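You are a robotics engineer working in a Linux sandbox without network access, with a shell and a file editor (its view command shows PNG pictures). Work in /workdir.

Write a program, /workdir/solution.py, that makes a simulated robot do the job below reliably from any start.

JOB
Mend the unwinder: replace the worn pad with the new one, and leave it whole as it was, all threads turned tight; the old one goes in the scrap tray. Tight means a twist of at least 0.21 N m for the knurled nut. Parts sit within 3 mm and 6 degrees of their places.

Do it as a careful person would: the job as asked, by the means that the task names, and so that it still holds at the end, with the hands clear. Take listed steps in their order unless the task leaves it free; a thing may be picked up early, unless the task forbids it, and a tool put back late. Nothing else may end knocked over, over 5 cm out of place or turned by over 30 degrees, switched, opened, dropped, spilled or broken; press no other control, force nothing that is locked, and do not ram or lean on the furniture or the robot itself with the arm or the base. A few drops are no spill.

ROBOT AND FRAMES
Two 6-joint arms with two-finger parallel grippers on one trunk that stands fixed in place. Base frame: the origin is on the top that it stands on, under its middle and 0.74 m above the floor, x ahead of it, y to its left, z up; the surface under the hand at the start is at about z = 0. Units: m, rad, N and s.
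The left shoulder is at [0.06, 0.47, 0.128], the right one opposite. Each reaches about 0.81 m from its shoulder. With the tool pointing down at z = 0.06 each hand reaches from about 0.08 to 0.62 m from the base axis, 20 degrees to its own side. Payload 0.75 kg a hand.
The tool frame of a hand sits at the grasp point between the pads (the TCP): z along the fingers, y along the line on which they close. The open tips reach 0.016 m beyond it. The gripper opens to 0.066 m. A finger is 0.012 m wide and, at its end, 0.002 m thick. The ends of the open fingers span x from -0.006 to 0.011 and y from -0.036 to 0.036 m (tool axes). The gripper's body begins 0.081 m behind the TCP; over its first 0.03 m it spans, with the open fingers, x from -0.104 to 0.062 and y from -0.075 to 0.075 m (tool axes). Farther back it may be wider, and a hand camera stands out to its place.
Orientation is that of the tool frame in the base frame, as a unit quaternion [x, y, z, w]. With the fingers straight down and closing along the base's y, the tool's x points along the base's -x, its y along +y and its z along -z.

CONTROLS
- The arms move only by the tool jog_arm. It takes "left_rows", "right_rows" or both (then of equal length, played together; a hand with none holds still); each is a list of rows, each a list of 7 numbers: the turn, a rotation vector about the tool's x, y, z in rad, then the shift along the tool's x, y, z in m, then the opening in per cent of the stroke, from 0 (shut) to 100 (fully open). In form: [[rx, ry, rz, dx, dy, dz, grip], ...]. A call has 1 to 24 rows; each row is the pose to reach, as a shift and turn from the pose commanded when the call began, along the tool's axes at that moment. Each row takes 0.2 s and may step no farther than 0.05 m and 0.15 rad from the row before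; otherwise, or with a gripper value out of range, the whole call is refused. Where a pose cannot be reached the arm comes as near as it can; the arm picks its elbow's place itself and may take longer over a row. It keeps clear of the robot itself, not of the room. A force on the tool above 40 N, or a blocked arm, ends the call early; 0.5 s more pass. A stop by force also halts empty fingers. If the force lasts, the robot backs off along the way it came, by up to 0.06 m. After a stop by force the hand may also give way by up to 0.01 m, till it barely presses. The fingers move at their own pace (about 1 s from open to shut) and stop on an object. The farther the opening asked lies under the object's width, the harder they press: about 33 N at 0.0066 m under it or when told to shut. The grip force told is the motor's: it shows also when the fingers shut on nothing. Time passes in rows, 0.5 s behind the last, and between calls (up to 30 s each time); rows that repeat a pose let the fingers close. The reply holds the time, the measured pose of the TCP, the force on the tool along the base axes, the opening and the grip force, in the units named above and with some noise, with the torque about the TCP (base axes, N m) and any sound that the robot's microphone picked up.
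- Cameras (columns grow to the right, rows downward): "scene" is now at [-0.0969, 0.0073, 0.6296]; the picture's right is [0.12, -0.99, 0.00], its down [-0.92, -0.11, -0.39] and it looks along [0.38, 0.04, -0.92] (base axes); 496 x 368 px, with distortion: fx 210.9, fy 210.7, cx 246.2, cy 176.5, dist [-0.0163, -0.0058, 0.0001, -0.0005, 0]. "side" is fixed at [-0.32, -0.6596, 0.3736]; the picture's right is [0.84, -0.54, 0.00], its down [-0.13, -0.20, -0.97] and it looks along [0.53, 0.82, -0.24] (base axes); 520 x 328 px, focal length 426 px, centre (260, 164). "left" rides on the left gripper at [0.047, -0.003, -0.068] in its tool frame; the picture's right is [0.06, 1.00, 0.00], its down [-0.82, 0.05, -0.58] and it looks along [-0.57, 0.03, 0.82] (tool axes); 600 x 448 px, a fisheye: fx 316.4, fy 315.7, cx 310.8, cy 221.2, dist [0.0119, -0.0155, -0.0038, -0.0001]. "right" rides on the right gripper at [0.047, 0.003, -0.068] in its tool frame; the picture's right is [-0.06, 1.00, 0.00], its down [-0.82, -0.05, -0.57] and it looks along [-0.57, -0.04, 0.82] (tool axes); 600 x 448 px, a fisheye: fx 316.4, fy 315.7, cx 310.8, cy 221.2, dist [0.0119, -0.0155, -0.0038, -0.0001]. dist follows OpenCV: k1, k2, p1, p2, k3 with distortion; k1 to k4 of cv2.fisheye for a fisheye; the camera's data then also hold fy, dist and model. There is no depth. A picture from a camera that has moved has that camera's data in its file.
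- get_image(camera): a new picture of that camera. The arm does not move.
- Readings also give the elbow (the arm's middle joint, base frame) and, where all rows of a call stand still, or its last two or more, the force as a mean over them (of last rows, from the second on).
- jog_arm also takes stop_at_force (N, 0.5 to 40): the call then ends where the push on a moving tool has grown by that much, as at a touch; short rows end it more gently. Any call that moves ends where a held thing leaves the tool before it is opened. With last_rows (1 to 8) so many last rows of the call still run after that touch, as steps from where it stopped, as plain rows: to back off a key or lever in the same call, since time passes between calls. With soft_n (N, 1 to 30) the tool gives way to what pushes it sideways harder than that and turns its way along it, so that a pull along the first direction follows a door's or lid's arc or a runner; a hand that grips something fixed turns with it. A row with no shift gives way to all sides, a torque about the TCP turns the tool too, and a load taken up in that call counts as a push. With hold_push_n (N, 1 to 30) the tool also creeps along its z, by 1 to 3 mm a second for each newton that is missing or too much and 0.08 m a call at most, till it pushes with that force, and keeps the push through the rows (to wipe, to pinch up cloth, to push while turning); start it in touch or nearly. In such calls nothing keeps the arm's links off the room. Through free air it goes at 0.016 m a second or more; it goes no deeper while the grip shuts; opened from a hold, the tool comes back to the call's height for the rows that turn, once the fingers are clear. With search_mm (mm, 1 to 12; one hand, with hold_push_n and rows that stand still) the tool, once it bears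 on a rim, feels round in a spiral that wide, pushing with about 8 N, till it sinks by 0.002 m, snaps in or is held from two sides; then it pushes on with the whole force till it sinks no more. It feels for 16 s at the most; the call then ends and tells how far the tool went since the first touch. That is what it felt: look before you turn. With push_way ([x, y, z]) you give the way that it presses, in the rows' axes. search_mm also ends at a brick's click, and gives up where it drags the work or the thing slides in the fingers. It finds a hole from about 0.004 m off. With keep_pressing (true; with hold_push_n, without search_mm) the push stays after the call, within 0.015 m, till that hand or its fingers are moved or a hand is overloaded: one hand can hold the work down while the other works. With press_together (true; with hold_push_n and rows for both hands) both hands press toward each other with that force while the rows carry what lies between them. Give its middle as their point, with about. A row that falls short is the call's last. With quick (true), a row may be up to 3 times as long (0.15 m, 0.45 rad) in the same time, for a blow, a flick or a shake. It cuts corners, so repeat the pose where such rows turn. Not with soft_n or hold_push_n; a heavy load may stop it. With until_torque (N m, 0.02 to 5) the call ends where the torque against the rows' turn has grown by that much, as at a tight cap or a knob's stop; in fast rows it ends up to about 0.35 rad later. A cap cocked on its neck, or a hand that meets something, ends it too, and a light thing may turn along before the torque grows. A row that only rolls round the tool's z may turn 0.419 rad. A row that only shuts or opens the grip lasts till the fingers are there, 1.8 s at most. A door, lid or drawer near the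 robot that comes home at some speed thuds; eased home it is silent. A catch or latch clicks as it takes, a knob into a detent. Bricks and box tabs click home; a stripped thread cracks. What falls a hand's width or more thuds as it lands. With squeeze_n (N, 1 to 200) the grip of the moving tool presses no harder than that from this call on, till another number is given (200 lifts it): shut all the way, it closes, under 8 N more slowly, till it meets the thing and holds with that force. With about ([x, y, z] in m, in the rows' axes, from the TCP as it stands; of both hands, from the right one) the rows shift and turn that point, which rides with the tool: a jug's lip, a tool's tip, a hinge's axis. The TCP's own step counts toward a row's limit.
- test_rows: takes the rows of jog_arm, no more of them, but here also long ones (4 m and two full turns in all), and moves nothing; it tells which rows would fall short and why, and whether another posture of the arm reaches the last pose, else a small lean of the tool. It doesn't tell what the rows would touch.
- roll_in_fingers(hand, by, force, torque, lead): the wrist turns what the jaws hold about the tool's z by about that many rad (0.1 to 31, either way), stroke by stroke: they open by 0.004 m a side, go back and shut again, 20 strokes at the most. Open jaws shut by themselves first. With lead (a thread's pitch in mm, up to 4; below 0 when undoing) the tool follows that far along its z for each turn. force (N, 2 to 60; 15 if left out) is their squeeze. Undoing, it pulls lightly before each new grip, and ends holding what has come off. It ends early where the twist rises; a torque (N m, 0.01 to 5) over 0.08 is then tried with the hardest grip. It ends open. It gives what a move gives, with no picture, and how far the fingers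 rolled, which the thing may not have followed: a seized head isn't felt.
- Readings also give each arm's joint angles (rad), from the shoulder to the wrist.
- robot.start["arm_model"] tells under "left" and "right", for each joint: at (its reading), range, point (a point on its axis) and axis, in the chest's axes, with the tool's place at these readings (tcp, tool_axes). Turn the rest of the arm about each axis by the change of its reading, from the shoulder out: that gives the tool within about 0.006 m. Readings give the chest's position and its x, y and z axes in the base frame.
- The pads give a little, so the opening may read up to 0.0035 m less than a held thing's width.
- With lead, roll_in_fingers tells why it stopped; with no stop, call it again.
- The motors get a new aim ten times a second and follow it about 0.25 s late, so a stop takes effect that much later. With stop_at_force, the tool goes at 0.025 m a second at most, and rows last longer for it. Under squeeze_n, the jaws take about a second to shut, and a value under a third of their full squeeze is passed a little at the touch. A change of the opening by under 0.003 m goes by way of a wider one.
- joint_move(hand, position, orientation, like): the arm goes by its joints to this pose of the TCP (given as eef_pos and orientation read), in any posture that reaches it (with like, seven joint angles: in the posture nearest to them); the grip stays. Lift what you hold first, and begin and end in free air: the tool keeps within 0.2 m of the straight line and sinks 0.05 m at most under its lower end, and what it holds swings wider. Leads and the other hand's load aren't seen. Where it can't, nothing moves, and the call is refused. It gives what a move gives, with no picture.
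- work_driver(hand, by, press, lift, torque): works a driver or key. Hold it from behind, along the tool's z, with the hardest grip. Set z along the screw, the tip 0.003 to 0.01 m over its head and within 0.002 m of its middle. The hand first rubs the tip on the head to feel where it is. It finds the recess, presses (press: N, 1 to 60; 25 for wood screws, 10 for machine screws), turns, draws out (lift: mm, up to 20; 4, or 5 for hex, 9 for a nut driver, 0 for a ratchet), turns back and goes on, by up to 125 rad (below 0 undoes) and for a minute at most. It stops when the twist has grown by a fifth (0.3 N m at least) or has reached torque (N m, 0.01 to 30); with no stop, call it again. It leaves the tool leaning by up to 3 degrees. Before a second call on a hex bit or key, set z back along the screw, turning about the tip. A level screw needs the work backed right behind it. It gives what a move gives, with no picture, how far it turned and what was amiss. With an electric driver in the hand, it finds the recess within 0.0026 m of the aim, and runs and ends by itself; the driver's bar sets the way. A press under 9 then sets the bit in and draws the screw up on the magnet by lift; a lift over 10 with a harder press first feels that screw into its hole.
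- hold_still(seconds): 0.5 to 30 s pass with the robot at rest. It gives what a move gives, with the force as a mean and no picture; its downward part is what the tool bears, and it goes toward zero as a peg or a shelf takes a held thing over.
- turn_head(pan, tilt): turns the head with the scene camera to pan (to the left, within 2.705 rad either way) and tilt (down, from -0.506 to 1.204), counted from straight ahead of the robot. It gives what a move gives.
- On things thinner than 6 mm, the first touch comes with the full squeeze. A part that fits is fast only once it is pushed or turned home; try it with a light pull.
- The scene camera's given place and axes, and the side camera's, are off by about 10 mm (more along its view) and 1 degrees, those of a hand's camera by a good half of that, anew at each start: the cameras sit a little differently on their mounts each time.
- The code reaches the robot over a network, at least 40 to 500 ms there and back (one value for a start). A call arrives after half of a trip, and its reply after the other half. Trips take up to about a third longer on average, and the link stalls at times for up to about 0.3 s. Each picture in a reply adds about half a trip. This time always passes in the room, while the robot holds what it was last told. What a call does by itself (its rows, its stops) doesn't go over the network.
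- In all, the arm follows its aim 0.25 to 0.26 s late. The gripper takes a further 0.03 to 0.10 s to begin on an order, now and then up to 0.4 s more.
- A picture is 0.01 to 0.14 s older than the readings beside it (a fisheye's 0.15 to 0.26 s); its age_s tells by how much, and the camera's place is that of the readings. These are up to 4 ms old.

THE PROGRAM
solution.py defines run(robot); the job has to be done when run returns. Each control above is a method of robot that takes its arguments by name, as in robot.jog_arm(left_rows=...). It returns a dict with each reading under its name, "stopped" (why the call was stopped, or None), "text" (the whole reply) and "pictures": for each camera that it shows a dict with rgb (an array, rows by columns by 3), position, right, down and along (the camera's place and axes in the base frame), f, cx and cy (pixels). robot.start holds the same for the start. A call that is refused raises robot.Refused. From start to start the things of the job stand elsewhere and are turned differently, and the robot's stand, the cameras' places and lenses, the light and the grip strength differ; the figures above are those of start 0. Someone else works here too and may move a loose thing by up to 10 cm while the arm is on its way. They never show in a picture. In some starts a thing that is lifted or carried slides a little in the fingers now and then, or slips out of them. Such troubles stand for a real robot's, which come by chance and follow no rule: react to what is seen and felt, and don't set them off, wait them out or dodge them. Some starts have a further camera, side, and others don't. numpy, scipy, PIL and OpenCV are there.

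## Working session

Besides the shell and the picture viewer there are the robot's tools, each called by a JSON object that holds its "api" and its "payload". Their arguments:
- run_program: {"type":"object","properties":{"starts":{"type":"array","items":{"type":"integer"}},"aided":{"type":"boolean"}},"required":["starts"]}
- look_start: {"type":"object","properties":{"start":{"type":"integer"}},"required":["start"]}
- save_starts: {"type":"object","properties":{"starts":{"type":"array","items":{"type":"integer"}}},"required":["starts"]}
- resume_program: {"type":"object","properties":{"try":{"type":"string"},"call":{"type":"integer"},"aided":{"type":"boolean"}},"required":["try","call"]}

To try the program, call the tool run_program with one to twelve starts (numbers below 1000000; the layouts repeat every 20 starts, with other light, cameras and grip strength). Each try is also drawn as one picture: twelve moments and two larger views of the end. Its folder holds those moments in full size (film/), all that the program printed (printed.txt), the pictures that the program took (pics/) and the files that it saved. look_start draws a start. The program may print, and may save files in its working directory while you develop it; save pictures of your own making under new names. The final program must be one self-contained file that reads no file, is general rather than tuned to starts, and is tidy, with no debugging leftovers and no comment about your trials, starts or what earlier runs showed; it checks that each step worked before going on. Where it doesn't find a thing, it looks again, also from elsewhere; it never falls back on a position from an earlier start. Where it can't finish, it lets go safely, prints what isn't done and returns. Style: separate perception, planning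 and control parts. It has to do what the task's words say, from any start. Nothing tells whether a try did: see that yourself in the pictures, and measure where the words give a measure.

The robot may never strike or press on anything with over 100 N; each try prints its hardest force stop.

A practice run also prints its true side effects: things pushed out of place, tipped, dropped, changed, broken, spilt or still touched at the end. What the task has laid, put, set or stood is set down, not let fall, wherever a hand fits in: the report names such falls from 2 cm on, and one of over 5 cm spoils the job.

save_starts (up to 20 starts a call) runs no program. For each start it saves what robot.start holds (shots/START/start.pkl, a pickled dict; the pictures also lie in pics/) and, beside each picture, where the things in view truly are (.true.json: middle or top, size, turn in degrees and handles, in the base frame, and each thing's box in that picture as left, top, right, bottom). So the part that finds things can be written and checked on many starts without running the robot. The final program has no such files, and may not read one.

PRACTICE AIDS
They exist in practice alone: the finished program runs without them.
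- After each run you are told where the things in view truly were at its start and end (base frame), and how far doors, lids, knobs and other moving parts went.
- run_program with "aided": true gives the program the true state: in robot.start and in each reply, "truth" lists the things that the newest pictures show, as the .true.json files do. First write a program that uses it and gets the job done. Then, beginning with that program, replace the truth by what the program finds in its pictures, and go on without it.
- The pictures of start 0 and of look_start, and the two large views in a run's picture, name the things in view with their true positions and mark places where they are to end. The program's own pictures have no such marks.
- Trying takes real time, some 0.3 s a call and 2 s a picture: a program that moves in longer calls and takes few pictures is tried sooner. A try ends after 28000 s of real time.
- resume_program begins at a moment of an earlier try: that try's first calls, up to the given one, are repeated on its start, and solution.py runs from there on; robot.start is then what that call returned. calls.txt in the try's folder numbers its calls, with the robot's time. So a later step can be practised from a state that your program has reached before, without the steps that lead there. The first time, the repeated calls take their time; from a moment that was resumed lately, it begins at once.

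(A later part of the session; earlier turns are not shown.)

```bash
cd /workdir && cat src/30_planning.py src/40_control.py
```

```text
# ============================================================== planning

PITCHES = (-0.55, 0.92)  # beyond these the gripper's body comes too near the table


def grip_pose(part, pose, axes):
    """The tool's pose, with the given axes, for gripping a part that has the given pose."""
    tip = transform(pose, part.hold * UP)
    if lean(pose) > 0.7:
        tip = transform(pose, np.mean(part.solid.cylinders[-1][1:]) * UP) + 0.005 * axes[:, 2]
    return make_pose(tip - axes @ part.fingertip, axes)


def spindle_grip(part, position, yaw):
    return grip_pose(part, make_pose(position), tool_axes(yaw, part.pitch))


def hover_pose(grip):
    """From here the hand's camera sees what lies at the grip."""
    return grip @ make_pose([0, 0, -0.08])


def carrying_pose(world, part, position, yaw):
    """The tool's pose that has the held part resting on the position, as upright as the tool's pitch allows."""
    tool = inverse(world.locals[part.name])
    tool = make_pose(axes=turn(-tool_yaw(tool) * UP)) @ tool
    pitch = np.arctan2(tool[0, 2], -tool[2, 2])
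    return part.resting_pose(position, yaw, pitch - np.clip(pitch, *PITCHES)) @ tool


def is_well_held(world, part):
    """Whether the held part lies in the fingers nearly as it was meant to."""
    tool = inverse(world.locals[part.name])
    slant = abs(np.pi - lean(tool) - part.pitch)
    if part is NUT:  # it has to turn true with the wrist
        return slant < 0.1 and np.linalg.norm(transform(tool, part.fingertip)[:2]) < 0.003
    return slant < 0.2


def rest_pose(kinematics):
    return make_pose(kinematics.shoulder * [1, 1, 0] + [0.16, 0, 0.32], tool_axes(0))


def open_width(part):
    return min(part.width + 0.018, FULL_OPENING)


def release_width(part):
    return min(part.width + 0.011, FULL_OPENING)


def at_height(pose, height):
    return raised(pose, height - pose[2, 3])


def along(poses, step=0.02):
    """Poses at short steps on the straight lines through the given ones."""
    return [between(start, end, share) for start, end in zip(poses, poses[1:])
            for share in np.linspace(0, 1, int(max(gap(start, end)[0], 0.1 * gap(start, end)[1]) / step) + 2)]


class Planner:
    """Chooses hands, grips, parking places and routes."""

    LEAST_ELBOW = 0.6  # a straighter arm is hard to steer

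    def __init__(self, world, table):
        self.world, self.table = world, table

    def outward(self, hand, position):
        return bearing(self.world.kinematics[hand].shoulder, position)

    def hands_by_reach(self, position):
        """Both hands, the nearer first; the left wins a near tie."""
        return sorted(HANDS, key=lambda hand: np.linalg.norm(self.world.kinematics[hand].shoulder - position)
                      + 0.04 * HANDS.index(hand))

    def reaches(self, hand, poses):
        angles = None
        for pose in poses:
            angles = self.world.kinematics[hand].solve(pose, angles)
            if angles is None or angles[2] < self.LEAST_ELBOW or angles[4] < 0.15:
                return False
        return True

    def clearance(self, hand, poses, opening, ignoring=()):
        """The least room left round the gripper and its load in these poses; below 0 it is too tight."""
        middles, radii = Fingers(opening).balls()
        for name in self.world.children(hand):
            rim = transform(self.world.locals[name], ring_samples([0, 0], self.world.shapes[name].radius, 0.002, 24)[0])
            middles, radii = np.vstack([middles, rim]), np.r_[radii, np.full(len(rim), 0.002)]
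        points, radii = np.vstack([transform(pose, middles) for pose in poses]), np.tile(radii, len(poses))
        heights = TopView.look_up(self.table.heights, points)
        room = np.minimum(np.where(heights > 0, (points[:, 2] - heights) / self.table.SLOPE, np.inf), MAST.distance(points))
        for kinematics in self.world.kinematics.values():
            room = np.minimum(room, TURRET.distance(points - kinematics.shoulder * [1, 1, 0]))
        for name in set(self.world.resting()) - set(ignoring):
            room = np.minimum(room, self.world.shapes[name].distance(transform(inverse(self.world.pose(name)), points)))
        if other(hand) not in ignoring:
            beside = transform(self.world.pose(other(hand)), self.world.shapes[other(hand)].balls()[0])
            room = np.minimum(room, cKDTree(beside).query(points, distance_upper_bound=0.06)[0] - 0.012)
        return np.min(room - radii)

    def route(self, hand, goal, detours=(0, 0.08, 0.16)):
        """Poses that lead to the goal, or None: to a clear level, across it, and on to the goal.

        A detour bends the way across toward the arm's shoulder.
        """
        start, opening = self.world.pose(hand), self.world.shapes[hand].opening
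        wanted = min(0.012, self.clearance(hand, [start, goal], opening)) - 0.002
        usual, middle = max(start[2, 3], goal[2, 3]), between(start, goal, 0.5)
        levels = sorted([usual, *np.arange(0.07, 0.34, 0.015)], key=lambda level: abs(level - usual))
        for detour in detours:
            bend = shifted(middle, -detour * heading(self.outward(hand, middle[:3, 3])))
            for level in levels:
                lifted, bent, above = (at_height(pose, level) for pose in (start, bend, goal))
                for poses in ([[lifted, bent, above], [lifted, bent], [bent, above]] if detour else [[lifted, above]]):
                    if (self.clearance(hand, along([start, *poses, goal]), opening) >= wanted
                            and self.reaches(hand, along([*poses, goal], 0.1))):
                        return [*poses, goal]
        return None

    def watch_pose(self, hand):
        """From here the hand's camera sees the whole spindle, out of the other hand's way."""
        spindle = self.world.position("unwinder")
        yaw = self.outward(hand, spindle)
        return make_pose(spindle - 0.155 * heading(yaw) + 0.16 * UP, tool_axes(yaw, 0.75))

    def overlook_poses(self, hand, position):
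        """Poses from which the hand's camera sees the table round a position."""
        yaws = self.outward(hand, position) + np.array([0, 0.7, -0.7, 1.5, -1.5])
        poses = [make_pose(position * [1, 1, 0] - 0.09 * heading(yaw) + 0.17 * UP, tool_axes(yaw, 0.1)) for yaw in yaws]
        return [pose for pose in poses if self.reaches(hand, [pose]) and self.clearance(hand, [pose], FULL_OPENING) > 0]

    def grip_choices(self, hand, part):
        """Groups of tool axes for gripping a loose part, the most natural first.

        A fallen part is gripped at a pitch from which it can be turned toward upright.
        """
        pose = self.world.pose(part.name)
        tilt, toward = lean(pose), bearing([0, 0], pose[:2, 2])
        if tilt > 0.7 and part.solid.radius > part.width / 2:
            return []  # its disc is in the fingers' way
        if 0.12 < tilt < 3.0:
            return [[tool_axes(toward + back, share * np.clip(part.pitch - tilt * np.cos(back), *PITCHES))
                     for share in (1, 0.6, 0) for back in (0, np.pi)]]
        swings = np.array(sorted(np.arange(-15, 16) * 0.1, key=abs))
        outward = self.outward(hand, pose[:3, 3])
        return [[tool_axes(outward + swing, part.pitch if tilt < 1 else PITCHES[0]) for swing in swings],
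                [tool_axes(outward + 1.6 * swing, pitch) for pitch in (0.0, 0.35, 0.7) for swing in swings]]

    def grip_axes(self, hand, part):
        """The first choice with ample room, or else the roomiest of the first group that has any, or None."""
        for group in self.grip_choices(hand, part):
            best, most = None, -0.002
            for axes in group:
                grip = grip_pose(part, self.world.pose(part.name), axes)
                poses = [hover_pose(grip), *(raised(grip, height) for height in (0.07, 0.04, 0.02, 0.01, 0.0))]
                room = min(self.clearance(hand, poses, open_width(part), [part.name, other(hand)]), 0.006)
                if room > most + 0.0005 and self.reaches(hand, poses[::5]):
                    best, most = axes, room
                if most == 0.006:
                    break
            if best is not None:
                return best
        return None

    def choose_grip(self, part, target):
        """The hand and the tool's axes for taking a loose part to the tray, the unwinder or a free place."""
        for hand in self.hands_by_reach(self.world.position("tray" if target == "tray" else part.name)):
            axes = self.grip_axes(hand, part)
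            if axes is not None and (target != "unwinder" or self.spindle_yaw(hand, part) is not None):
                return hand, axes
        raise Mishap(f"no hand can get at the {part.name}")

    def spindle_yaw(self, hand, part):
        """The tool's yaw for moving a part along the spindle, or None."""
        position = self.world.position("unwinder") + part.seat * UP
        yaws = self.outward(hand, position) + np.array([0, 0.25, -0.25, 0.5, -0.5])
        ends = [raised(spindle_grip(part, position, yaws[0]), height) for height in (0, SPINDLE_TOP + 0.02 - part.seat)]
        if not self.reaches(hand, ends):
            return None
        ignoring = [*assembly(self.world), other(hand)]
        room = [min(self.clearance(hand, [spindle_grip(part, position, yaw)], open_width(part), ignoring), 0.006) for yaw in yaws]
        return yaws[np.argmax(room)]

    def tray_place(self, hand, part):
        """A place in the tray and a yaw of the tool that leave room round the gripper."""
        tray = self.world.pose("tray")
        outward = self.outward(hand, tray[:3, 3])
        lengthwise = outward + 0.5 * wrapped(2 * (bearing([0, 0], tray[:2, 0]) - outward))  # for the opening fingers
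        best, most = None, -0.004
        for yaw in lengthwise + np.array([0, 0.2, -0.2, 0.4, -0.4, 0.6, -0.6]):
            for shift in ((0, 0), *((x, y) for x in (0, 0.008, -0.008) for y in (0.008, -0.008, 0.016, -0.016))):
                place = transform(tray, [*shift, TRAY.wall])
                pose = carrying_pose(self.world, part, place, yaw)
                room = min(self.clearance(hand, [pose], release_width(part), ["tray"]),
                           self.clearance(hand, [pose], release_width(part)) + 0.002, 0.002)
                if room > most + 0.0005 and self.reaches(hand, [pose]):
                    best, most = (place, yaw), room
                if most == 0.002:
                    return best
        if best is None:
            raise Mishap(f"the {hand} hand cannot get into the tray")
        return best

    def parking_place(self, hand, part):
        """A bare place near the spindle where the held part can be set down and gripped again, and the tool's yaw."""
        world, radius = self.world, part.solid.radius
        places = np.dstack([TopView.PLACES, np.zeros(self.table.room.shape)])[::4, ::4]
        places = places[self.table.room[::4, ::4] > max(radius + 0.02, 0.045)]
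        for name in set(world.children(None)) & set(PARTS):
            apart = 0.13 if name == NEW_PAD.name else radius + world.shapes[name].radius + 0.04
            places = places[np.linalg.norm(places - world.position(name), axis=1) > apart]
        reach = np.linalg.norm(places[:, :2] - world.kinematics[hand].shoulder[:2], axis=1)
        cost = np.linalg.norm(places - world.position("unwinder"), axis=1) + 4 * np.maximum(np.abs(reach - 0.34) - 0.1, 0)
        cost += 2 * np.maximum(0.12 - places[:, 0], 0)  # beside the mast there is little room
        askew = (0,) if is_well_held(world, part) and not part.pitch else (0, 1.0, -1.0, 1.6, -1.6)
        for place in places[np.argsort(cost)][:400]:
            for yaw in self.outward(hand, place) + np.array(askew):
                poses = [raised(carrying_pose(world, part, place, yaw), height) for height in (0.15, 0.1, 0.06, 0.03, 0.0)]
                if (self.clearance(hand, poses, open_width(part)) > 0.012 and self.reaches(hand, poses[2::2])
                        and self.route(hand, poses[3], detours=[0])):
                    return place, yaw
        raise Mishap(f"there is no free place for the {part.name}")


# =============================================================== control

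ROW_TIME, MOST_ROWS = 0.2, 24
MOUNTS = {hand: make_pose([0.047, -0.0028 * side, -0.0685],
                          [[0.0597 * side, -0.8167, -0.5739], [0.9982, 0.049 * side, 0.0341 * side], [0, -0.5749, 0.8182]])
          for hand, side in zip(HANDS, (1, -1))}


class Rig:
    """The robot's calls, with every reading passed on to the world model."""

    def __init__(self, robot):
        self.robot, self.reading = robot, dict(robot.start)
        chest = make_pose(self.reading["chest position"], np.transpose(self.reading["chest axes"]))
        self.kinematics = {hand: Kinematics(self.reading["arm_model"][hand], chest) for hand in HANDS}
        self.world = World(self.kinematics, {hand: self.angles(hand) for hand in HANDS})
        for hand in HANDS:
            self.world.put(World.CAMERAS[hand], hand, MOUNTS[hand], 0.006, 0.0055)
            self.world.read_arm(hand, self.angles(hand), self.opening(hand))
        self.arms = {hand: Arm(self, hand) for hand in HANDS}

    def angles(self, hand):
        return np.array(self.reading[f"{hand}_joint angles"])[self.kinematics[hand].joints]

    def opening(self, hand):
        return self.reading[f"{hand}_opening"]

    def call(self, control, moving, **arguments):
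        """Makes a call that moves the given hand (or none)."""
        try:
            reply = getattr(self.robot, control)(**arguments)
        except self.robot.Refused as refusal:
            raise Failure(f"the robot refused {control}: {refusal}") from refusal
        self.reading.update(reply)
        for hand in HANDS:
            if hand == moving or np.abs(self.angles(hand) - self.world.angles[hand]).max() > 0.0025:
                self.world.read_arm(hand, self.angles(hand), self.opening(hand))
        return reply

    def picture(self, camera):
        if camera in HANDS:
            self.world.new_picture(camera)
        return Picture(self.robot.get_image(camera=camera)["pictures"][camera])


class Arm:
    """Moves one hand to true poses.

    A joint only starts to move once its aim has crossed a dead band of friction,
    so each aim leads its joint by that band in the direction of travel.  Small
    errors are taken out by the wrist, whose joints stick least.
    """

    DEAD_BAND = np.array([0.0065, 0.011, 0.008, 0.004, 0.002, 0.005])
    JOINT_SETS = ([3, 4, 5], [2, 3, 4, 5], [0, 3, 4, 5], [0, 2, 3, 4, 5], [0, 1, 2, 3, 4, 5])

    def __init__(self, rig, hand):
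        self.rig, self.hand, self.world = rig, hand, rig.world
        self.kinematics = rig.kinematics[hand]
        self.lead = np.zeros(6)
        self.width = FULL_OPENING  # as asked of the fingers

    @property
    def pose(self):
        return self.world.pose(self.hand)

    @property
    def angles(self):
        return self.world.angles[self.hand]

    @property
    def twist(self):
        """How far the wrist is rolled from its middle, anticlockwise seen from above."""
        return self.kinematics.senses[1] * self.angles[5]

    @property
    def opening(self):
        return self.rig.opening(self.hand)

    @property
    def torque(self):
        """The twist that the wrist's motor gives, clockwise seen from above."""
        return self.rig.reading[f"{self.hand}_moment"][2]

    @property
    def bears(self):
        """Whether the hand presses down on something by more than the joints' friction could feign."""
        return self.rig.reading[f"{self.hand}_wrist_force"][2] > 8

    def holds(self, part):
        return self.width < part.width and abs(self.opening - part.width) < 0.005

    def route(self, goals, speed):
        """Joint readings, one set for each row, along straight lines through the goals."""
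        offsets = self.world.offsets[self.hand]
        start, angles, path = self.pose, self.angles + offsets, []
        for goal in goals:
            distance, angle = gap(start, goal)
            count = int(np.ceil(max(distance, 0.33 * angle) / (speed * ROW_TIME) + 1e-6))
            for share in np.arange(1, count + 1) / count:
                angles = self.kinematics.solve(between(start, goal, share), angles)
                if angles is None:
                    raise Mishap(f"the {self.hand} hand cannot reach {np.round(goal[:3, 3], 3)}")
                path.append(angles - offsets)
            start = goal
        return path

    def move(self, *goals, speed=0.17, touching=False):
        """Goes through the goals; touching tells that something may hold the hand back."""
        path, count = self.route(goals, speed), MOST_ROWS - 3
        for first in range(0, len(path), count):
            self._play(path[first:first + count], first + count >= len(path), touching)

    def settle(self, goal, point=(0, 0, 0), sideways=0.0007, upward=0.0015, tries=6):
        """Corrects a nearly reached goal in free air, above all at a point of the tool."""
        allowed = np.array([0.025, 0.025, 0.04, sideways, sideways, upward])
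        owed = np.zeros(6)  # what was asked of joints that stuck
        if np.greater(gap(self.pose, goal), [0.015, 0.06]).any():
            self.move(goal, speed=0.04)
        for _ in range(tries):
            start = self.angles
            pose, twists = self.kinematics.forward(start + self.world.offsets[self.hand])
            here = transform(pose, point)
            error = np.r_[turn_vector(goal[:3, :3] @ pose[:3, :3].T), transform(goal, point) - here] / allowed
            if np.abs(error).max() < 1:
                return
            slopes = np.vstack([twists[:3], twists[3:] + np.cross(twists[:3].T, here).T]) / allowed[:, None]
            for joints in self.JOINT_SETS:
                step = np.zeros(6)
                step[joints] = 0.8 * np.linalg.lstsq(slopes[:, joints], error, rcond=None)[0]
                if np.abs(error - slopes @ step / 0.8).max() < 0.8:
                    break
            step += np.clip(0.6 * owed, -0.004, 0.004) * (owed * step > 0)
            step /= max(1.0, np.abs(step).max() / 0.04)
            self._play([start + step], True, False)
            owed = step * (np.abs(self.angles - start) < 0.25 * np.abs(step))

    def _play(self, path, rest, touching):
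        start = self.angles
        place, lead, aims = start, self.lead, []
        for angles in path:
            going = np.abs(angles - place) > 0.0007
            lead = np.where(going, np.sign(angles - place) * self.DEAD_BAND, lead)
            place = np.where(going, angles, place)
            aims.append(place + lead)
        slack = lead * rest * (place != start)  # taken back at the end, or the joints would creep on
        if rest:
            aims += [aims[-1], aims[-1], aims[-1] - slack]
        origin = inverse(self.kinematics.forward(start + self.lead)[0])
        steps = [origin @ self.kinematics.forward(aim)[0] for aim in aims]
        stopped = self._jog([[*turn_vector(step[:3, :3]), *step[:3, 3]] for step in steps])
        self.lead = np.zeros(6) if stopped else aims[-1] - self.angles
        if stopped:
            raise Mishap(f"the {self.hand} hand was stopped ({stopped})")
        if rest and not touching:
            slid = np.clip(np.abs(self.angles - start) / 0.02, 0, 1) * (place != start)
            self.lead += slid * (lead - slack - self.lead)

    def _jog(self, rows, **options):
        """Plays rows; gives the reason if they were not played to their end."""
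        rows = [[float(value) for value in (*row, 100 * self.width / FULL_OPENING)] for row in rows]
        reply = self.rig.call("jog_arm", self.hand, **{f"{self.hand}_rows": rows}, **options)
        return reply["stopped"] or ("out of reach" if "out of reach" in reply["text"] else None)

    def open_to(self, width):
        start, self.width = self.angles, width
        self._jog(np.zeros((3, 6)))
        self.lead = self.lead - (self.angles - start)

    def feel_down(self):
        """Presses lightly down and feels round in a small spiral, until what the hand holds sinks and bears again."""
        down = -self.pose[2, :3]
        if not self._jog(np.zeros((3, 6)), hold_push_n=4, search_mm=4, push_way=down.tolist()):
            self._jog(np.outer([0.001, 0.002, 0.002], np.r_[0, 0, 0, down]), stop_at_force=0.5)  # a stop takes the push off
        self.lead = np.zeros(6)

    def roll(self, by, step=0.41, **until):
        """Turns the wrist alone, anticlockwise seen from above; tells whether an until_torque ended that early."""
        count = max(int(np.ceil(abs(by) / step)), 1)
        for first in range(0, count, MOST_ROWS - 1):
            start, angles = self.angles, by / count * np.arange(1, min(count - first + 1, MOST_ROWS))
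            stopped = self._jog([[0, 0, -angle, 0, 0, 0] for angle in (*angles, angles[-1])], **until)
            asked = np.r_[np.zeros(5), self.kinematics.senses[1] * angles[-1]]
            self.lead = np.zeros(6) if stopped else self.lead + asked - (self.angles - start)
            if stopped and "torque grew" in stopped:
                return True
            if stopped:
                raise Mishap(f"the {self.hand} wrist was stopped ({stopped})")
        return False
```

```bash
cd /workdir && sed -n 1,330p src/50_job.py
```

```text
# =============================================================== the job

THREAD_PITCH = 0.00125
THREAD_START = 0.124  # height of the nut's underside when it rests on the thread
STROKE = 5.4  # of the wrist, when it turns the nut
TIGHT, AIMED_TWIST = 0.21, 0.35
CLEAR_HEIGHT = SPINDLE_TOP + 0.018  # for fingertips and loads that pass over the spindle


class Job:
    """The steps of the repair; each checks its own result."""

    def __init__(self, robot):
        self.rig = Rig(robot)
        self.world, self.arms = self.rig.world, self.rig.arms
        self.plan = None

    # ---- looking

    def scene_picture(self, pan=None):
        """Takes a picture with the scene camera, after turning the head if a pan is given."""
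        if pan is not None:
            self.rig.call("turn_head", None, pan=pan, tilt=1.15)
        picture = self.rig.picture("scene")
        if pan is not None:
            self.world.put("scene camera", None, picture.told_pose, 0.017, 0.01)
        return picture

    def look(self, hand):
        """Takes a picture with a hand's camera and brings the hand's pose in line with the unwinder."""
        picture = self.rig.picture(hand)
        self.world.fit(picture, hand, assembly(self.world), 0.6)
        return picture

    def survey(self):
        """Calibrates the hands' cameras and finds the unwinder, the tray, the new pad and the free table."""
        for hand, arm in self.arms.items():
            arm.move(rest_pose(arm.kinematics))
            for width in (0.02, FULL_OPENING):
                arm.open_to(width)
                self.world.fit(self.rig.picture(hand), hand, [hand])
        for pan in (0.0, 0.15, -0.15, 0.4, -0.4):
            picture = self.scene_picture(pan)
            if find_unwinder(self.world, picture, "scene"):
                break
        else:
            raise Mishap("the unwinder was not found")
        find_tray(self.world, picture, "scene")
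        find_loose(self.world, picture, "scene", NEW_PAD)
        self.plan = Planner(self.world, Table(self.world, picture))
        for hand in HANDS:
            for height in (0.06, 0.1, 0.03):
                self.travel(hand, raised(self.plan.watch_pose(hand), height))
                if find_unwinder(self.world, self.rig.picture(hand), hand):
                    break
            else:
                raise Mishap(f"the {hand} hand's camera does not find the unwinder")
            self.watch(hand)
            self.look(hand)
        self.plan.table = Table(self.world, picture)
        self.plan.table.update(self.scene_picture())
        for name in ("tray", NEW_PAD.name):
            if name not in self.world.locals:
                self.search(name, self.world.position("unwinder"))

    def search(self, name, near):
        """Finds the tray or a loose part, looking from more and more sides."""
        def found(camera, within):
            picture = self.rig.picture(camera)
            if name == "tray":
                return find_tray(self.world, picture, camera)
            return find_loose(self.world, picture, camera, PARTS[name], near, within)

        self.world.forget(name)
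        idle = [hand for hand in self.plan.hands_by_reach(near) if not self.world.children(hand)]
        for hands, within in ((idle[:1], 0.16), (idle, 0.7)):
            for hand in hands:
                for pose in self.plan.overlook_poses(hand, near)[:3]:
                    self.make_way(hand, near)
                    self.travel(hand, pose)
                    if found(hand, within):
                        return
            self.withdraw(idle)
            if found("scene", within):
                return
        raise Failure(f"the {name} was not found")

    def follow(self, part):
        """Checks that the part is still held and finds it anew, at the spindle with both hands' cameras."""
        hand = self.holder(part)
        if not self.arms[hand].holds(part):
            raise Mishap(f"the {part.name} has left the fingers")
        at_spindle = self.off_axis(part) < 0.03
        found = find_held(self.world, self.look(hand) if at_spindle else self.rig.picture(hand), part)
        if at_spindle:
            found |= self.world.fit(self.look(other(hand)), other(hand), [part.name], 0.5) >= 0.5
        if not found:
            raise Mishap(f"the {part.name} is not seen in the fingers")

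    def holder(self, part):
        """The hand that has the part, "unwinder", None if it lies loose, or "lost"."""
        return self.world.parents.get(part.name, "lost")

    def height_of(self, part):
        return self.world.position(part.name)[2]

    def off_axis(self, part):
        return np.linalg.norm((self.world.position(part.name) - self.world.position("unwinder"))[:2])

    def is_seated(self, part, camera):
        found = find_on_spindle(self.world, self.look(camera), camera, part, [part.seat])
        return found and abs(self.height_of(part) - part.seat) < 0.002 and lean(self.world.pose(part.name)) < 0.07

    def is_parked(self, part):
        return self.height_of(part) < 0.002 and lean(self.world.pose(part.name)) < 0.12

    def is_in_tray(self, part):
        local = transform(inverse(self.world.pose("tray")), self.world.position(part.name))
        return np.all(np.abs(local[:2]) < np.array(TRAY.slab[1:4:2]) - part.solid.radius + 0.004)

    # ---- moving

    def travel(self, hand, goal):
        route = self.plan.route(hand, goal)
        if route is None:
            raise Mishap(f"the {hand} hand has no clear way to {np.round(goal[:3, 3], 3)}")
        self.arms[hand].move(*route)

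    def watch(self, hand):
        pose = self.plan.watch_pose(hand)
        if gap(self.arms[hand].pose, pose)[0] > 0.02:
            if self.arms[hand].opening < 0.06:
                self.arms[hand].open_to(FULL_OPENING)
            self.travel(hand, pose)

    def make_way(self, hand, position):
        """Takes the other hand away from a place where this one is to work."""
        if np.linalg.norm((self.arms[other(hand)].pose[:3, 3] - position)[:2]) < 0.22:
            self.withdraw([other(hand)])

    def withdraw(self, hands=HANDS):
        for hand in hands:
            rest = rest_pose(self.arms[hand].kinematics)
            if gap(self.arms[hand].pose, rest)[0] > 0.03:
                self.travel(hand, rest)

    def rise(self, hand, height):
        """Lifts the fingertips straight up to a height, and unwinds the wrist."""
        arm = self.arms[hand]
        if arm.pose[2, 3] - Fingers.REACH < height - 0.004:
            arm.move(at_height(arm.pose, height + Fingers.REACH), speed=0.06)
        if abs(arm.twist) > 1.8 and lean(arm.pose) > 3.0:
            arm.roll(-arm.twist)

    def on_axis(self, part, height, yaw):
        return carrying_pose(self.world, part, self.world.position("unwinder") + height * UP, yaw)

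    # ---- gripping

    def reach_round(self, hand, part, axes, find):
        """Brings the open fingers down round a part from just above it; find looks for it anew."""
        def grip():
            return grip_pose(part, self.world.pose(part.name), axes)

        arm = self.arms[hand]
        top = self.height_of(part) + part.solid.depth(np.pi - lean(self.world.pose(part.name)))
        above = top + 0.008 - transform(grip(), part.fingertip)[2]
        arm.move(raised(grip(), above + 0.006), speed=0.07)
        find()
        arm.settle(raised(grip(), above), part.fingertip, 0.0012, 0.003, tries=3)
        arm.move(raised(grip(), 0.002), speed=0.03)
        find()
        arm.settle(grip(), part.fingertip, 0.001)

    def close_on(self, hand, part):
        arm = self.arms[hand]
        arm.open_to(part.width - 0.010)  # far enough for the full squeeze
        if not -0.0045 < arm.opening - part.width < 0.0015:
            raise Mishap(f"the fingers did not close on the {part.name}")

    def attach(self, hand, part):
        """From here on the part is taken to move with the hand, midway between the fingers."""
        local = inverse(self.world.pose(hand)) @ self.world.pose(part.name)
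        local[1, 3] = 0
        self.world.put(part.name, hand, local, [0.02, 0.02, 0], 0.0012)

    def approach(self, part, target):
        """Brings an open hand over a loose part, following it if it has moved; gives the hand and its axes."""
        for looks in range(5):
            hand, axes = self.plan.choose_grip(part, target)
            believed = self.world.pose(part.name)
            hover = hover_pose(grip_pose(part, believed, axes))
            if looks and np.less(gap(self.arms[hand].pose, hover), [0.03, 0.35]).all():
                return hand, axes
            self.make_way(hand, believed[:3, 3])
            self.arms[hand].open_to(open_width(part))
            self.travel(hand, hover)
            if not find_loose(self.world, self.rig.picture(hand), hand, part, believed[:3, 3], 0.12):
                break
        raise Mishap(f"the {part.name} is not where it was")

    def pick_up(self, part, target):
        """Lifts a loose part with a hand that can take it to the target."""
        def find():
            if not find_again(self.world, self.rig.picture(hand), hand, part.name):
                raise Mishap(f"the {part.name} is no longer under the hand")

        hand, axes = self.approach(part, target)
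        self.reach_round(hand, part, axes, find)
        self.close_on(hand, part)
        self.attach(hand, part)
        self.arms[hand].move(raised(self.arms[hand].pose, 0.025), speed=0.04)
        self.follow(part)

    def reach_for_top(self, part, target):
        """Puts the hand that is nearer to the target round the topmost part on the spindle, and gives that hand."""
        hand = self.plan.hands_by_reach(self.world.position(target))[0]
        yaw = self.plan.spindle_yaw(hand, part)
        if yaw is None:
            raise Failure(f"the {hand} hand cannot reach the spindle")
        self.watch(other(hand))
        self.arms[hand].open_to(open_width(part))
        grip = spindle_grip(part, self.world.position(part.name), yaw)
        clear = max(CLEAR_HEIGHT, self.height_of(part) + part.solid.height)
        self.travel(hand, at_height(grip, clear + 0.01 + Fingers.REACH))
        self.look(hand)
        self.reach_round(hand, part, grip[:3, :3], partial(self.look, hand))
        return hand

    def draw_off(self, part, target):
        """Takes the topmost part off the spindle."""
        hand = self.reach_for_top(part, target)
        if part is NUT:
            self.unscrew(hand)
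        else:
            self.close_on(hand, part)
            self.attach(hand, part)
        self.lift_clear(part)

    def lift_clear(self, part):
        arm = self.arms[self.holder(part)]
        for _ in range(3):
            arm.move(self.on_axis(part, CLEAR_HEIGHT, tool_yaw(arm.pose)), speed=0.03, touching=True)
            self.follow(part)
            if self.height_of(part) > SPINDLE_TOP + 0.009:
                return
        raise Mishap(f"the {part.name} does not come clear of the spindle")

    # ---- setting down

    def lower_onto(self, part, position, yaw):
        """Lowers the held part until it bears on what is at the position."""
        arm, goal = self.arms[self.holder(part)], carrying_pose(self.world, part, position, yaw)
        for depth in (0.001, 0.003, 0.005):
            arm.move(raised(goal, -depth), speed=0.02, touching=True)
            if arm.pose[2, 3] < goal[2, 3] + 0.0006 or arm.bears:
                break
        if arm.pose[2, 3] > goal[2, 3] + 0.009:
            raise Mishap(f"the {part.name} cannot be lowered all the way")

    def set_down(self, part, position, yaw):
        """Stands the held part at a position just under it, and lets go."""
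        hand = self.holder(part)
        self.arms[hand].move(carrying_pose(self.world, part, position + 0.012 * UP, yaw), speed=0.05)
        self.lower_onto(part, position, yaw)
        place = transform(self.world.pose(part.name), part.solid.height / 2 * UP) * [1, 1, 0] + position[2] * UP
        self.arms[hand].open_to(release_width(part))
        lay(self.world, part, place)
        self.rise(hand, 0.06)
        if not find_loose(self.world, self.rig.picture(hand), hand, part, place, 0.05):
            raise Mishap(f"the {part.name} is not where it was set down")

    def park(self, part):
        hand = self.holder(part)
        self.plan.table.update(self.scene_picture())
        place, yaw = self.plan.parking_place(hand, part)
        self.travel(hand, carrying_pose(self.world, part, place + 0.04 * UP, yaw))
        self.follow(part)
        self.set_down(part, place, yaw)

    def scrap(self, part):
        def hover(back, height):
            place, yaw = self.plan.tray_place(hand, part)
            self.travel(hand, carrying_pose(self.world, part, place - back * heading(yaw) + height * UP, yaw))
            return self.rig.picture(hand)

        hand = self.holder(part)
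        find_tray(self.world, self.scene_picture(), "scene")
        picture = hover(0.04, 0.11)
        if not (find_tray(self.world, picture, hand) or find_again(self.world, picture, hand, "tray", 0.35)):
            self.withdraw([hand])
            self.search("tray", self.world.position("tray"))
            raise Mishap("the tray is not where it was")
        if not find_again(self.world, hover(0.0, 0.045), hand, "tray", 0.3):
            raise Mishap("the tray is no longer under the hand")
        self.follow(part)
        self.set_down(part, *self.plan.tray_place(hand, part))

    # ---- putting on the spindle

    def pass_ledge(self, part, ledge, yaw):
        """Lowers the held part over a ledge of the spindle, feeling for the way where it catches."""
        def is_past():
            self.follow(part)
            return self.height_of(part) < ledge - 0.0022 and self.off_axis(part) < 0.003

        arm, bore = self.arms[self.holder(part)], self.world.locals[part.name][:3, 3]
        for attempt in range(4):
            if attempt or ledge == part.ledges[0]:
                arm.settle(self.on_axis(part, ledge + 0.005, yaw), bore, 0.0015, 0.002, tries=3)
                self.follow(part)
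                arm.settle(self.on_axis(part, ledge + 0.004, yaw), bore, 0.0007, 0.002)
            arm.move(self.on_axis(part, ledge - 0.006, yaw), speed=0.02, touching=True)
            if is_past():
                return
            if self.off_axis(part) < 0.004:
                arm.feel_down()
                if is_past():
                    return
            arm.move(self.on_axis(part, ledge + 0.006, yaw), speed=0.03, touching=True)
        raise Mishap(f"the {part.name} does not go on the spindle")

    def start_on_spindle(self, part):
        """Brings the held part over the spindle and down past its ledges."""
        hand = self.holder(part)
        arm, yaw = self.arms[hand], self.plan.spindle_yaw(hand, part)
        self.watch(other(hand))
        self.travel(hand, self.on_axis(part, CLEAR_HEIGHT + 0.005, yaw))
```

```bash
cd /workdir && sed -n 330,570p src/50_job.py
```

```text
        self.travel(hand, self.on_axis(part, CLEAR_HEIGHT + 0.005, yaw))
        self.follow(part)
        arm.move(self.on_axis(part, SPINDLE_TOP + 0.01, yaw), speed=0.04)
        if part.ledges[0] < SPINDLE_TOP:
            arm.settle(self.on_axis(part, SPINDLE_TOP + 0.008, yaw), part.fingertip, 0.003, 0.004)
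            arm.move(self.on_axis(part, part.ledges[0] + 0.01, yaw), speed=0.04)
        for ledge in part.ledges:
            if self.height_of(part) > ledge - 0.004:
                self.pass_ledge(part, ledge, yaw)

    def slide_home(self, part):
        """Carries a part down the spindle to its seat and lets go."""
        hand = self.holder(part)
        arm, yaw = self.arms[hand], self.plan.spindle_yaw(hand, part)
        while self.height_of(part) > part.seat + 0.011:
            start = self.height_of(part)
            height = max(start - 0.033, part.seat + 0.006)
            arm.move(self.on_axis(part, height, yaw), speed=0.03, touching=True)
            self.follow(part)
            if self.height_of(part) > min(height + 0.012, start - 0.001):
                raise Mishap(f"the {part.name} sticks on the spindle")
        self.lower_onto(part, self.world.position("unwinder") + part.seat * UP, yaw)
        arm.open_to(release_width(part))
        seat(self.world, part)
        self.rise(hand, CLEAR_HEIGHT + 0.005)
        if not self.is_seated(part, other(hand)):
            raise Mishap(f"the {part.name} does not sit in its place")

    # ---- the nut

    def wind_to(self, hand, twist):
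        """Turns the open hand round the nut to a twist of its wrist."""
        def centre(within):
            grip = spindle_grip(NUT, self.world.position(NUT.name), tool_yaw(arm.pose))
            arm.settle(grip, NUT.fingertip, within, 0.002, tries=4)

        arm = self.arms[hand]
        centre(0.0025)
        arm.roll(twist - arm.twist)
        centre(0.001)

    def release_nut(self, hand, turned):
        """Lets go of the nut and measures its height on the thread."""
        expected = self.height_of(NUT) + THREAD_PITCH * turned / (2 * np.pi)
        self.arms[hand].open_to(release_width(NUT))
        self.world.put(NUT.name, "unwinder", make_pose(max(expected, NUT.seat) * UP), 0.003, [0.0003, 0.0003, 0.001])
        self.world.fit(self.look(other(hand)), other(hand), [NUT.name])

    def comes_along(self, hand):
        """Pulls lightly at what the hand grips, and tells whether it follows."""
        arm = self.arms[hand]
        start = arm.pose
        arm.move(raised(start, 0.008), speed=0.02, touching=True)
        if arm.pose[2, 3] > start[2, 3] + 0.003:
            return True
        arm.move(raised(arm.pose, -0.001), speed=0.02, touching=True)
        return False

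    def lift_nut(self, hand):
        """Lifts the loose nut off the spindle and unwinds the wrist."""
        arm = self.arms[hand]
        arm.move(self.on_axis(NUT, SPINDLE_TOP + 0.008, tool_yaw(arm.pose)), speed=0.03, touching=True)
        arm.roll(-arm.twist)

    def unscrew(self, hand):
        """Turns the nut off its thread, and ends holding it."""
        arm = self.arms[hand]
        for _ in range(16):
            self.wind_to(hand, -STROKE / 2)
            self.close_on(hand, NUT)
            local = inverse(arm.pose) @ self.world.pose(NUT.name)
            arm.roll(STROKE)
            if self.height_of(NUT) > THREAD_START - 2 * THREAD_PITCH and self.comes_along(hand):
                self.world.put(NUT.name, hand, local, [0.02, 0.02, 0], 0.0012)
                self.lift_nut(hand)
                return
            self.release_nut(hand, STROKE)
        raise Failure("the nut does not come off")

    def start_thread(self, hand):
        """Turns the held nut so that its thread takes, and lets go."""
        arm = self.arms[hand]
        self.lower_onto(NUT, self.world.position("unwinder") + THREAD_START * UP, tool_yaw(arm.pose))
        arm.roll(-STROKE / 2 - arm.twist, step=0.2, until_torque=0.2)
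        if self.comes_along(hand):
            self.lift_nut(hand)
            raise Mishap("the nut does not take the thread")
        self.follow(NUT)
        self.release_nut(hand, 0)

    def run_down(self, hand):
        """Turns the nut down until it meets its seat, slowly over the last turns."""
        arm, stalls = self.arms[hand], 0
        for _ in range(18):
            height = self.height_of(NUT)
            self.wind_to(hand, STROKE / 2)
            self.close_on(hand, NUT)
            resisted = arm.roll(-STROKE, step=0.12 if height < NUT.seat + 2 * THREAD_PITCH else 0.3, until_torque=0.1)
            self.release_nut(hand, arm.twist - STROKE / 2)
            stalls = stalls + 1 if self.height_of(NUT) > height - 0.0004 else 0
            if (resisted or stalls) and self.height_of(NUT) < NUT.seat + 0.001:
                return
            if stalls == 3:
                break
        raise Mishap("the nut binds above its seat")

    def tighten(self, hand):
        """Turns the nut on in small steps, reading the twist beyond the wrist's own friction."""
        def step(angle):
            arm.roll(-angle)
            return arm.torque

        arm = self.arms[hand]
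        self.wind_to(hand, STROKE / 2)
        friction = max(np.mean([step(0.03) for _ in range(4)][1:]), 0.05)
        self.close_on(hand, NUT)
        twists, best = [0.1, 0.1], 0.0
        while best < AIMED_TWIST and arm.twist > -STROKE / 2 and np.sum(np.greater(twists, 0.15)) < 20:
            twists.append(step(0.03 if max(twists[-2:]) > 0.06 else 0.12) - friction)
            best = max(best, np.mean(twists[-3:]))
        self.release_nut(hand, 0)
        self.rise(hand, CLEAR_HEIGHT + 0.005)
        if best < 1.2 * TIGHT or not self.is_seated(NUT, other(hand)):
            raise Mishap("the nut is not tight on its seat")
        print(f"The nut is tight, at about {best:.2f} N m.")

    # ---- the steps, from wherever their part now is

    def take_off(self, part):
        if self.holder(part) == "unwinder":
            self.draw_off(part, "unwinder")
        elif self.holder(part) is None and not self.is_parked(part):
            self.pick_up(part, "table")
        if self.holder(part) in HANDS:
            self.park(part)
        if not self.is_parked(part):
            raise Mishap(f"the {part.name} does not stand upright on the table")

    def throw_out(self, part):
        if self.holder(part) == "unwinder":
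            self.draw_off(part, "tray")
        elif self.holder(part) is None and not self.is_in_tray(part):
            self.pick_up(part, "tray")
        if self.holder(part) in HANDS:
            self.scrap(part)
        if not self.is_in_tray(part):
            raise Mishap(f"the {part.name} is not in the tray")

    def put_on(self, part):
        if self.holder(part) == "unwinder" and self.height_of(part) > part.seat + 0.002:
            self.draw_off(part, "unwinder")
        elif self.holder(part) is None:
            self.pick_up(part, "unwinder")
        hand = self.holder(part)
        if hand in HANDS and not is_well_held(self.world, part):
            self.park(part)
            raise Mishap(f"the {part.name} lay askew in the fingers")
        if hand in HANDS:
            self.start_on_spindle(part)
            self.start_thread(hand) if part is NUT else self.slide_home(part)
        if part is NUT:
            hand = hand if hand in HANDS else self.reach_for_top(part, "unwinder")
            self.run_down(hand)
            self.tighten(hand)

    def inspect_tray(self, part):
        """Sees that the scrapped part still lies in the tray."""
        if self.holder(part) is None:
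            self.withdraw()
            picture, place = self.scene_picture(), self.world.position(part.name)
            if not (find_tray(self.world, picture, "scene") and find_loose(self.world, picture, "scene", part, place, 0.05)):
                self.search("tray", place)
                self.search(part.name, place)
        self.throw_out(part)
        self.withdraw()

    def recover(self, part, regrip):
        """Frees the hands after a mishap and finds out where the part is."""
        world, holder = self.world, self.holder(part)
        if holder in HANDS and self.arms[holder].holds(part):
            on_spindle = self.off_axis(part) < 0.01 and self.height_of(part) < SPINDLE_TOP + 0.009
            if not (part is NUT and on_spindle and self.height_of(part) < SPINDLE_TOP - 0.002):  # its thread may hold it
                if on_spindle:
                    self.lift_clear(part)
                if regrip:
                    self.park(part)
                return
        world.forget(part.name)
        near, spindle = world.last_seen[part.name], world.position("unwinder")
        for hand, arm in self.arms.items():
            if arm.opening < min(part.width + 0.008, 0.06):
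                arm.open_to(open_width(part))
            self.rise(hand, CLEAR_HEIGHT + 0.005 if np.linalg.norm((arm.pose[:3, 3] - spindle)[:2]) < 0.06 else 0.07)
        if holder is not None and np.linalg.norm((near - spindle)[:2]) < 0.03:
            for hand in HANDS:
                self.watch(hand)
                if find_on_spindle(world, self.look(hand), hand, part, [part.seat, *part.ledges, near[2]]):
                    return
        self.search(part.name, near)

    def carry_out(self, step, part=None):
        """Does a step, and tries it again after a mishap."""
        for attempt in range(10 if part else 3):
            try:
                if attempt and part:
                    self.recover(part, regrip=attempt % 2 == 0)
                return step(part) if part else step()
            except Mishap as mishap:
                print(f"Trying again: {mishap}.")
        raise Failure("no try at it worked")

    def let_go(self):
        """Leaves the hands empty and clear, as far as that can be done."""
        for hand, arm in self.arms.items():
            with suppress(Exception):
                for part in (PARTS[name] for name in self.world.children(hand)):
                    self.recover(part, regrip=True)
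            with suppress(Exception):
                arm.open_to(FULL_OPENING)
                self.rise(hand, CLEAR_HEIGHT + 0.02)
                self.withdraw([hand])


def run(robot):
    job = Job(robot)
    steps = [("find the things", job.survey),
             *((f"take off the {part.name}", job.take_off, part) for part in reversed(STACK)),
             ("put the worn pad in the scrap tray", job.throw_out, WORN_PAD),
             *((f"put on the {part.name}", job.put_on, part) for part in (NEW_PAD, *STACK)),
             ("check the scrap tray and take the hands away", job.inspect_tray, WORN_PAD)]
    try:
        while steps:
            job.carry_out(*steps[0][1:])
            steps.pop(0)
        print("The unwinder is mended, and the worn pad is in the scrap tray.")
    except Exception as failure:  # whatever it was, the hands must let go safely
        job.let_go()
        print(f"Stopped: {failure}. Not done: {'; '.join(step[0] for step in steps)}.")
```

View /workdir/runs/022_start107/film.png

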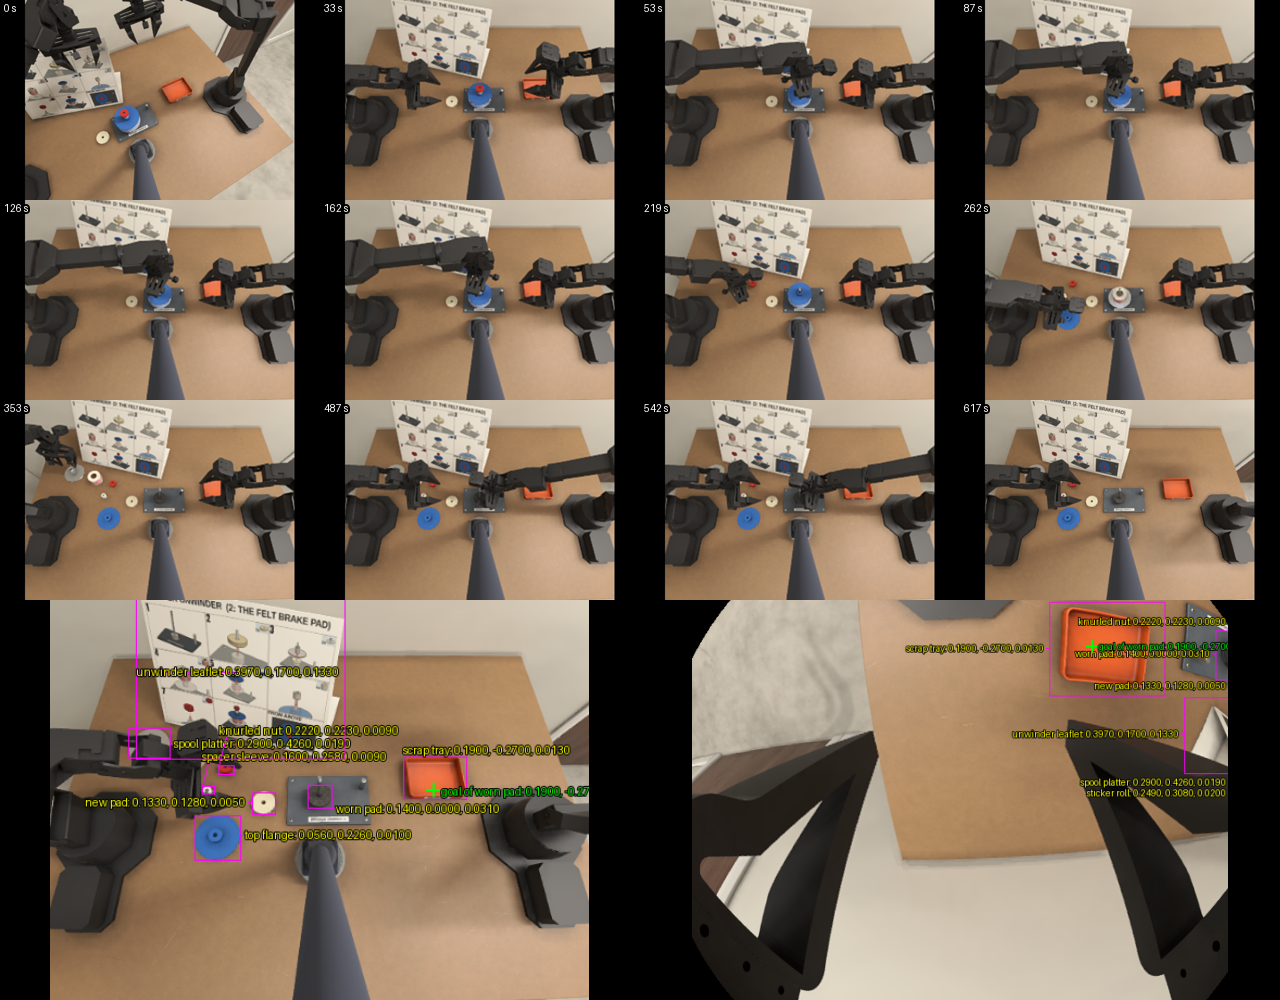

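```bash
cd /workdir && sed -n 228,300p runs/022_start107/calls.txt | cut -c1-260; cat tools/show.py | head -40
```

```text
228 401.2 s jog_arm
229 401.4 s get_image
230 402.9 s jog_arm
231 404.9 s jog_arm
232 405.1 s get_image
233 408.2 s jog_arm
234 408.4 s get_image
235 410.2 s jog_arm
236 411.7 s jog_arm
237 413.2 s jog_arm
238 415.1 s jog_arm
239 415.2 s get_image
240 417.0 s jog_arm
241 418.5 s jog_arm
242 420.2 s jog_arm
243 421.7 s jog_arm
244 425.2 s jog_arm
245 425.4 s get_image
246 426.9 s jog_arm
247 428.8 s jog_arm
248 429.0 s get_image
249 432.1 s jog_arm
250 432.3 s get_image
251 434.2 s jog_arm
252 435.7 s jog_arm
253 437.4 s jog_arm
254 437.6 s get_image
255 439.4 s jog_arm
256 440.9 s jog_arm
257 442.4 s jog_arm
258 444.1 s jog_arm
259 445.6 s jog_arm
260 449.1 s jog_arm
261 449.2 s get_image
262 450.8 s jog_arm
263 452.7 s jog_arm
264 452.9 s get_image
265 456.0 s jog_arm
266 456.2 s get_image
267 458.1 s jog_arm
268 459.6 s jog_arm
269 461.5 s jog_arm
270 461.6 s get_image
271 463.5 s jog_arm
272 465.0 s jog_arm
273 466.5 s jog_arm
274 468.1 s jog_arm
275 469.8 s jog_arm
276 473.3 s jog_arm
277 473.5 s get_image
278 475.1 s jog_arm
279 476.9 s jog_arm
280 477.1 s get_image
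281 480.4 s jog_arm
282 480.6 s get_image
283 482.5 s jog_arm
284 484.6 s jog_arm
285 484.8 s get_image
286 486.7 s jog_arm
287 488.2 s jog_arm
288 489.9 s jog_arm
289 491.4 s jog_arm
290 492.9 s jog_arm
291 496.0 s jog_arm
292 496.1 s get_image
293 497.7 s jog_arm
294 499.6 s jog_arm
295 499.8 s get_image
296 502.9 s jog_arm
297 503.1 s get_image
298 505.1 s jog_arm
299 506.9 s jog_arm
300 507.1 s get_image
# show.py run zoom w h cols f12 f13 p4 ...
import sys; sys.path.insert(0,'/workdir/tools')
from dev import *
L=Log(sys.argv[1]); z=float(sys.argv[2]); box=(int(sys.argv[3]),int(sys.argv[4])); ims=[]
for a in sys.argv[6:]:
    i=int(a[1:])
    if a[0]=='p':
        im=L.pic(i).rgb; k=min(box[0]/im.shape[1],box[1]/im.shape[0]); r=cv2.resize(im,None,fx=k,fy=k,interpolation=cv2.INTER_AREA if k<1 else cv2.INTER_CUBIC); im=np.zeros((box[1],box[0],3),np.uint8); im[:r.shape[0],:r.shape[1]]=r[:box[1],:box[0]]
        cv2.putText(im,a,(4,14),0,0.5,(255,255,0),1); ims.append(im); continue
    f,pic=L.load(i,'before' if a[0] in'br' else 'after'); sh=f['share']
    if a[0]=='r': sh=L.w.fit(pic,f['camera'],f['names'],0.01)
    ims.append(overlay(L.w,pic,f['camera'],f['names'],z,box,f"{a} {f['camera']} {f['names'][-1]} {sh:.2f}",dots=a[0]!='c'))
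sheet(ims,int(sys.argv[5]))
```

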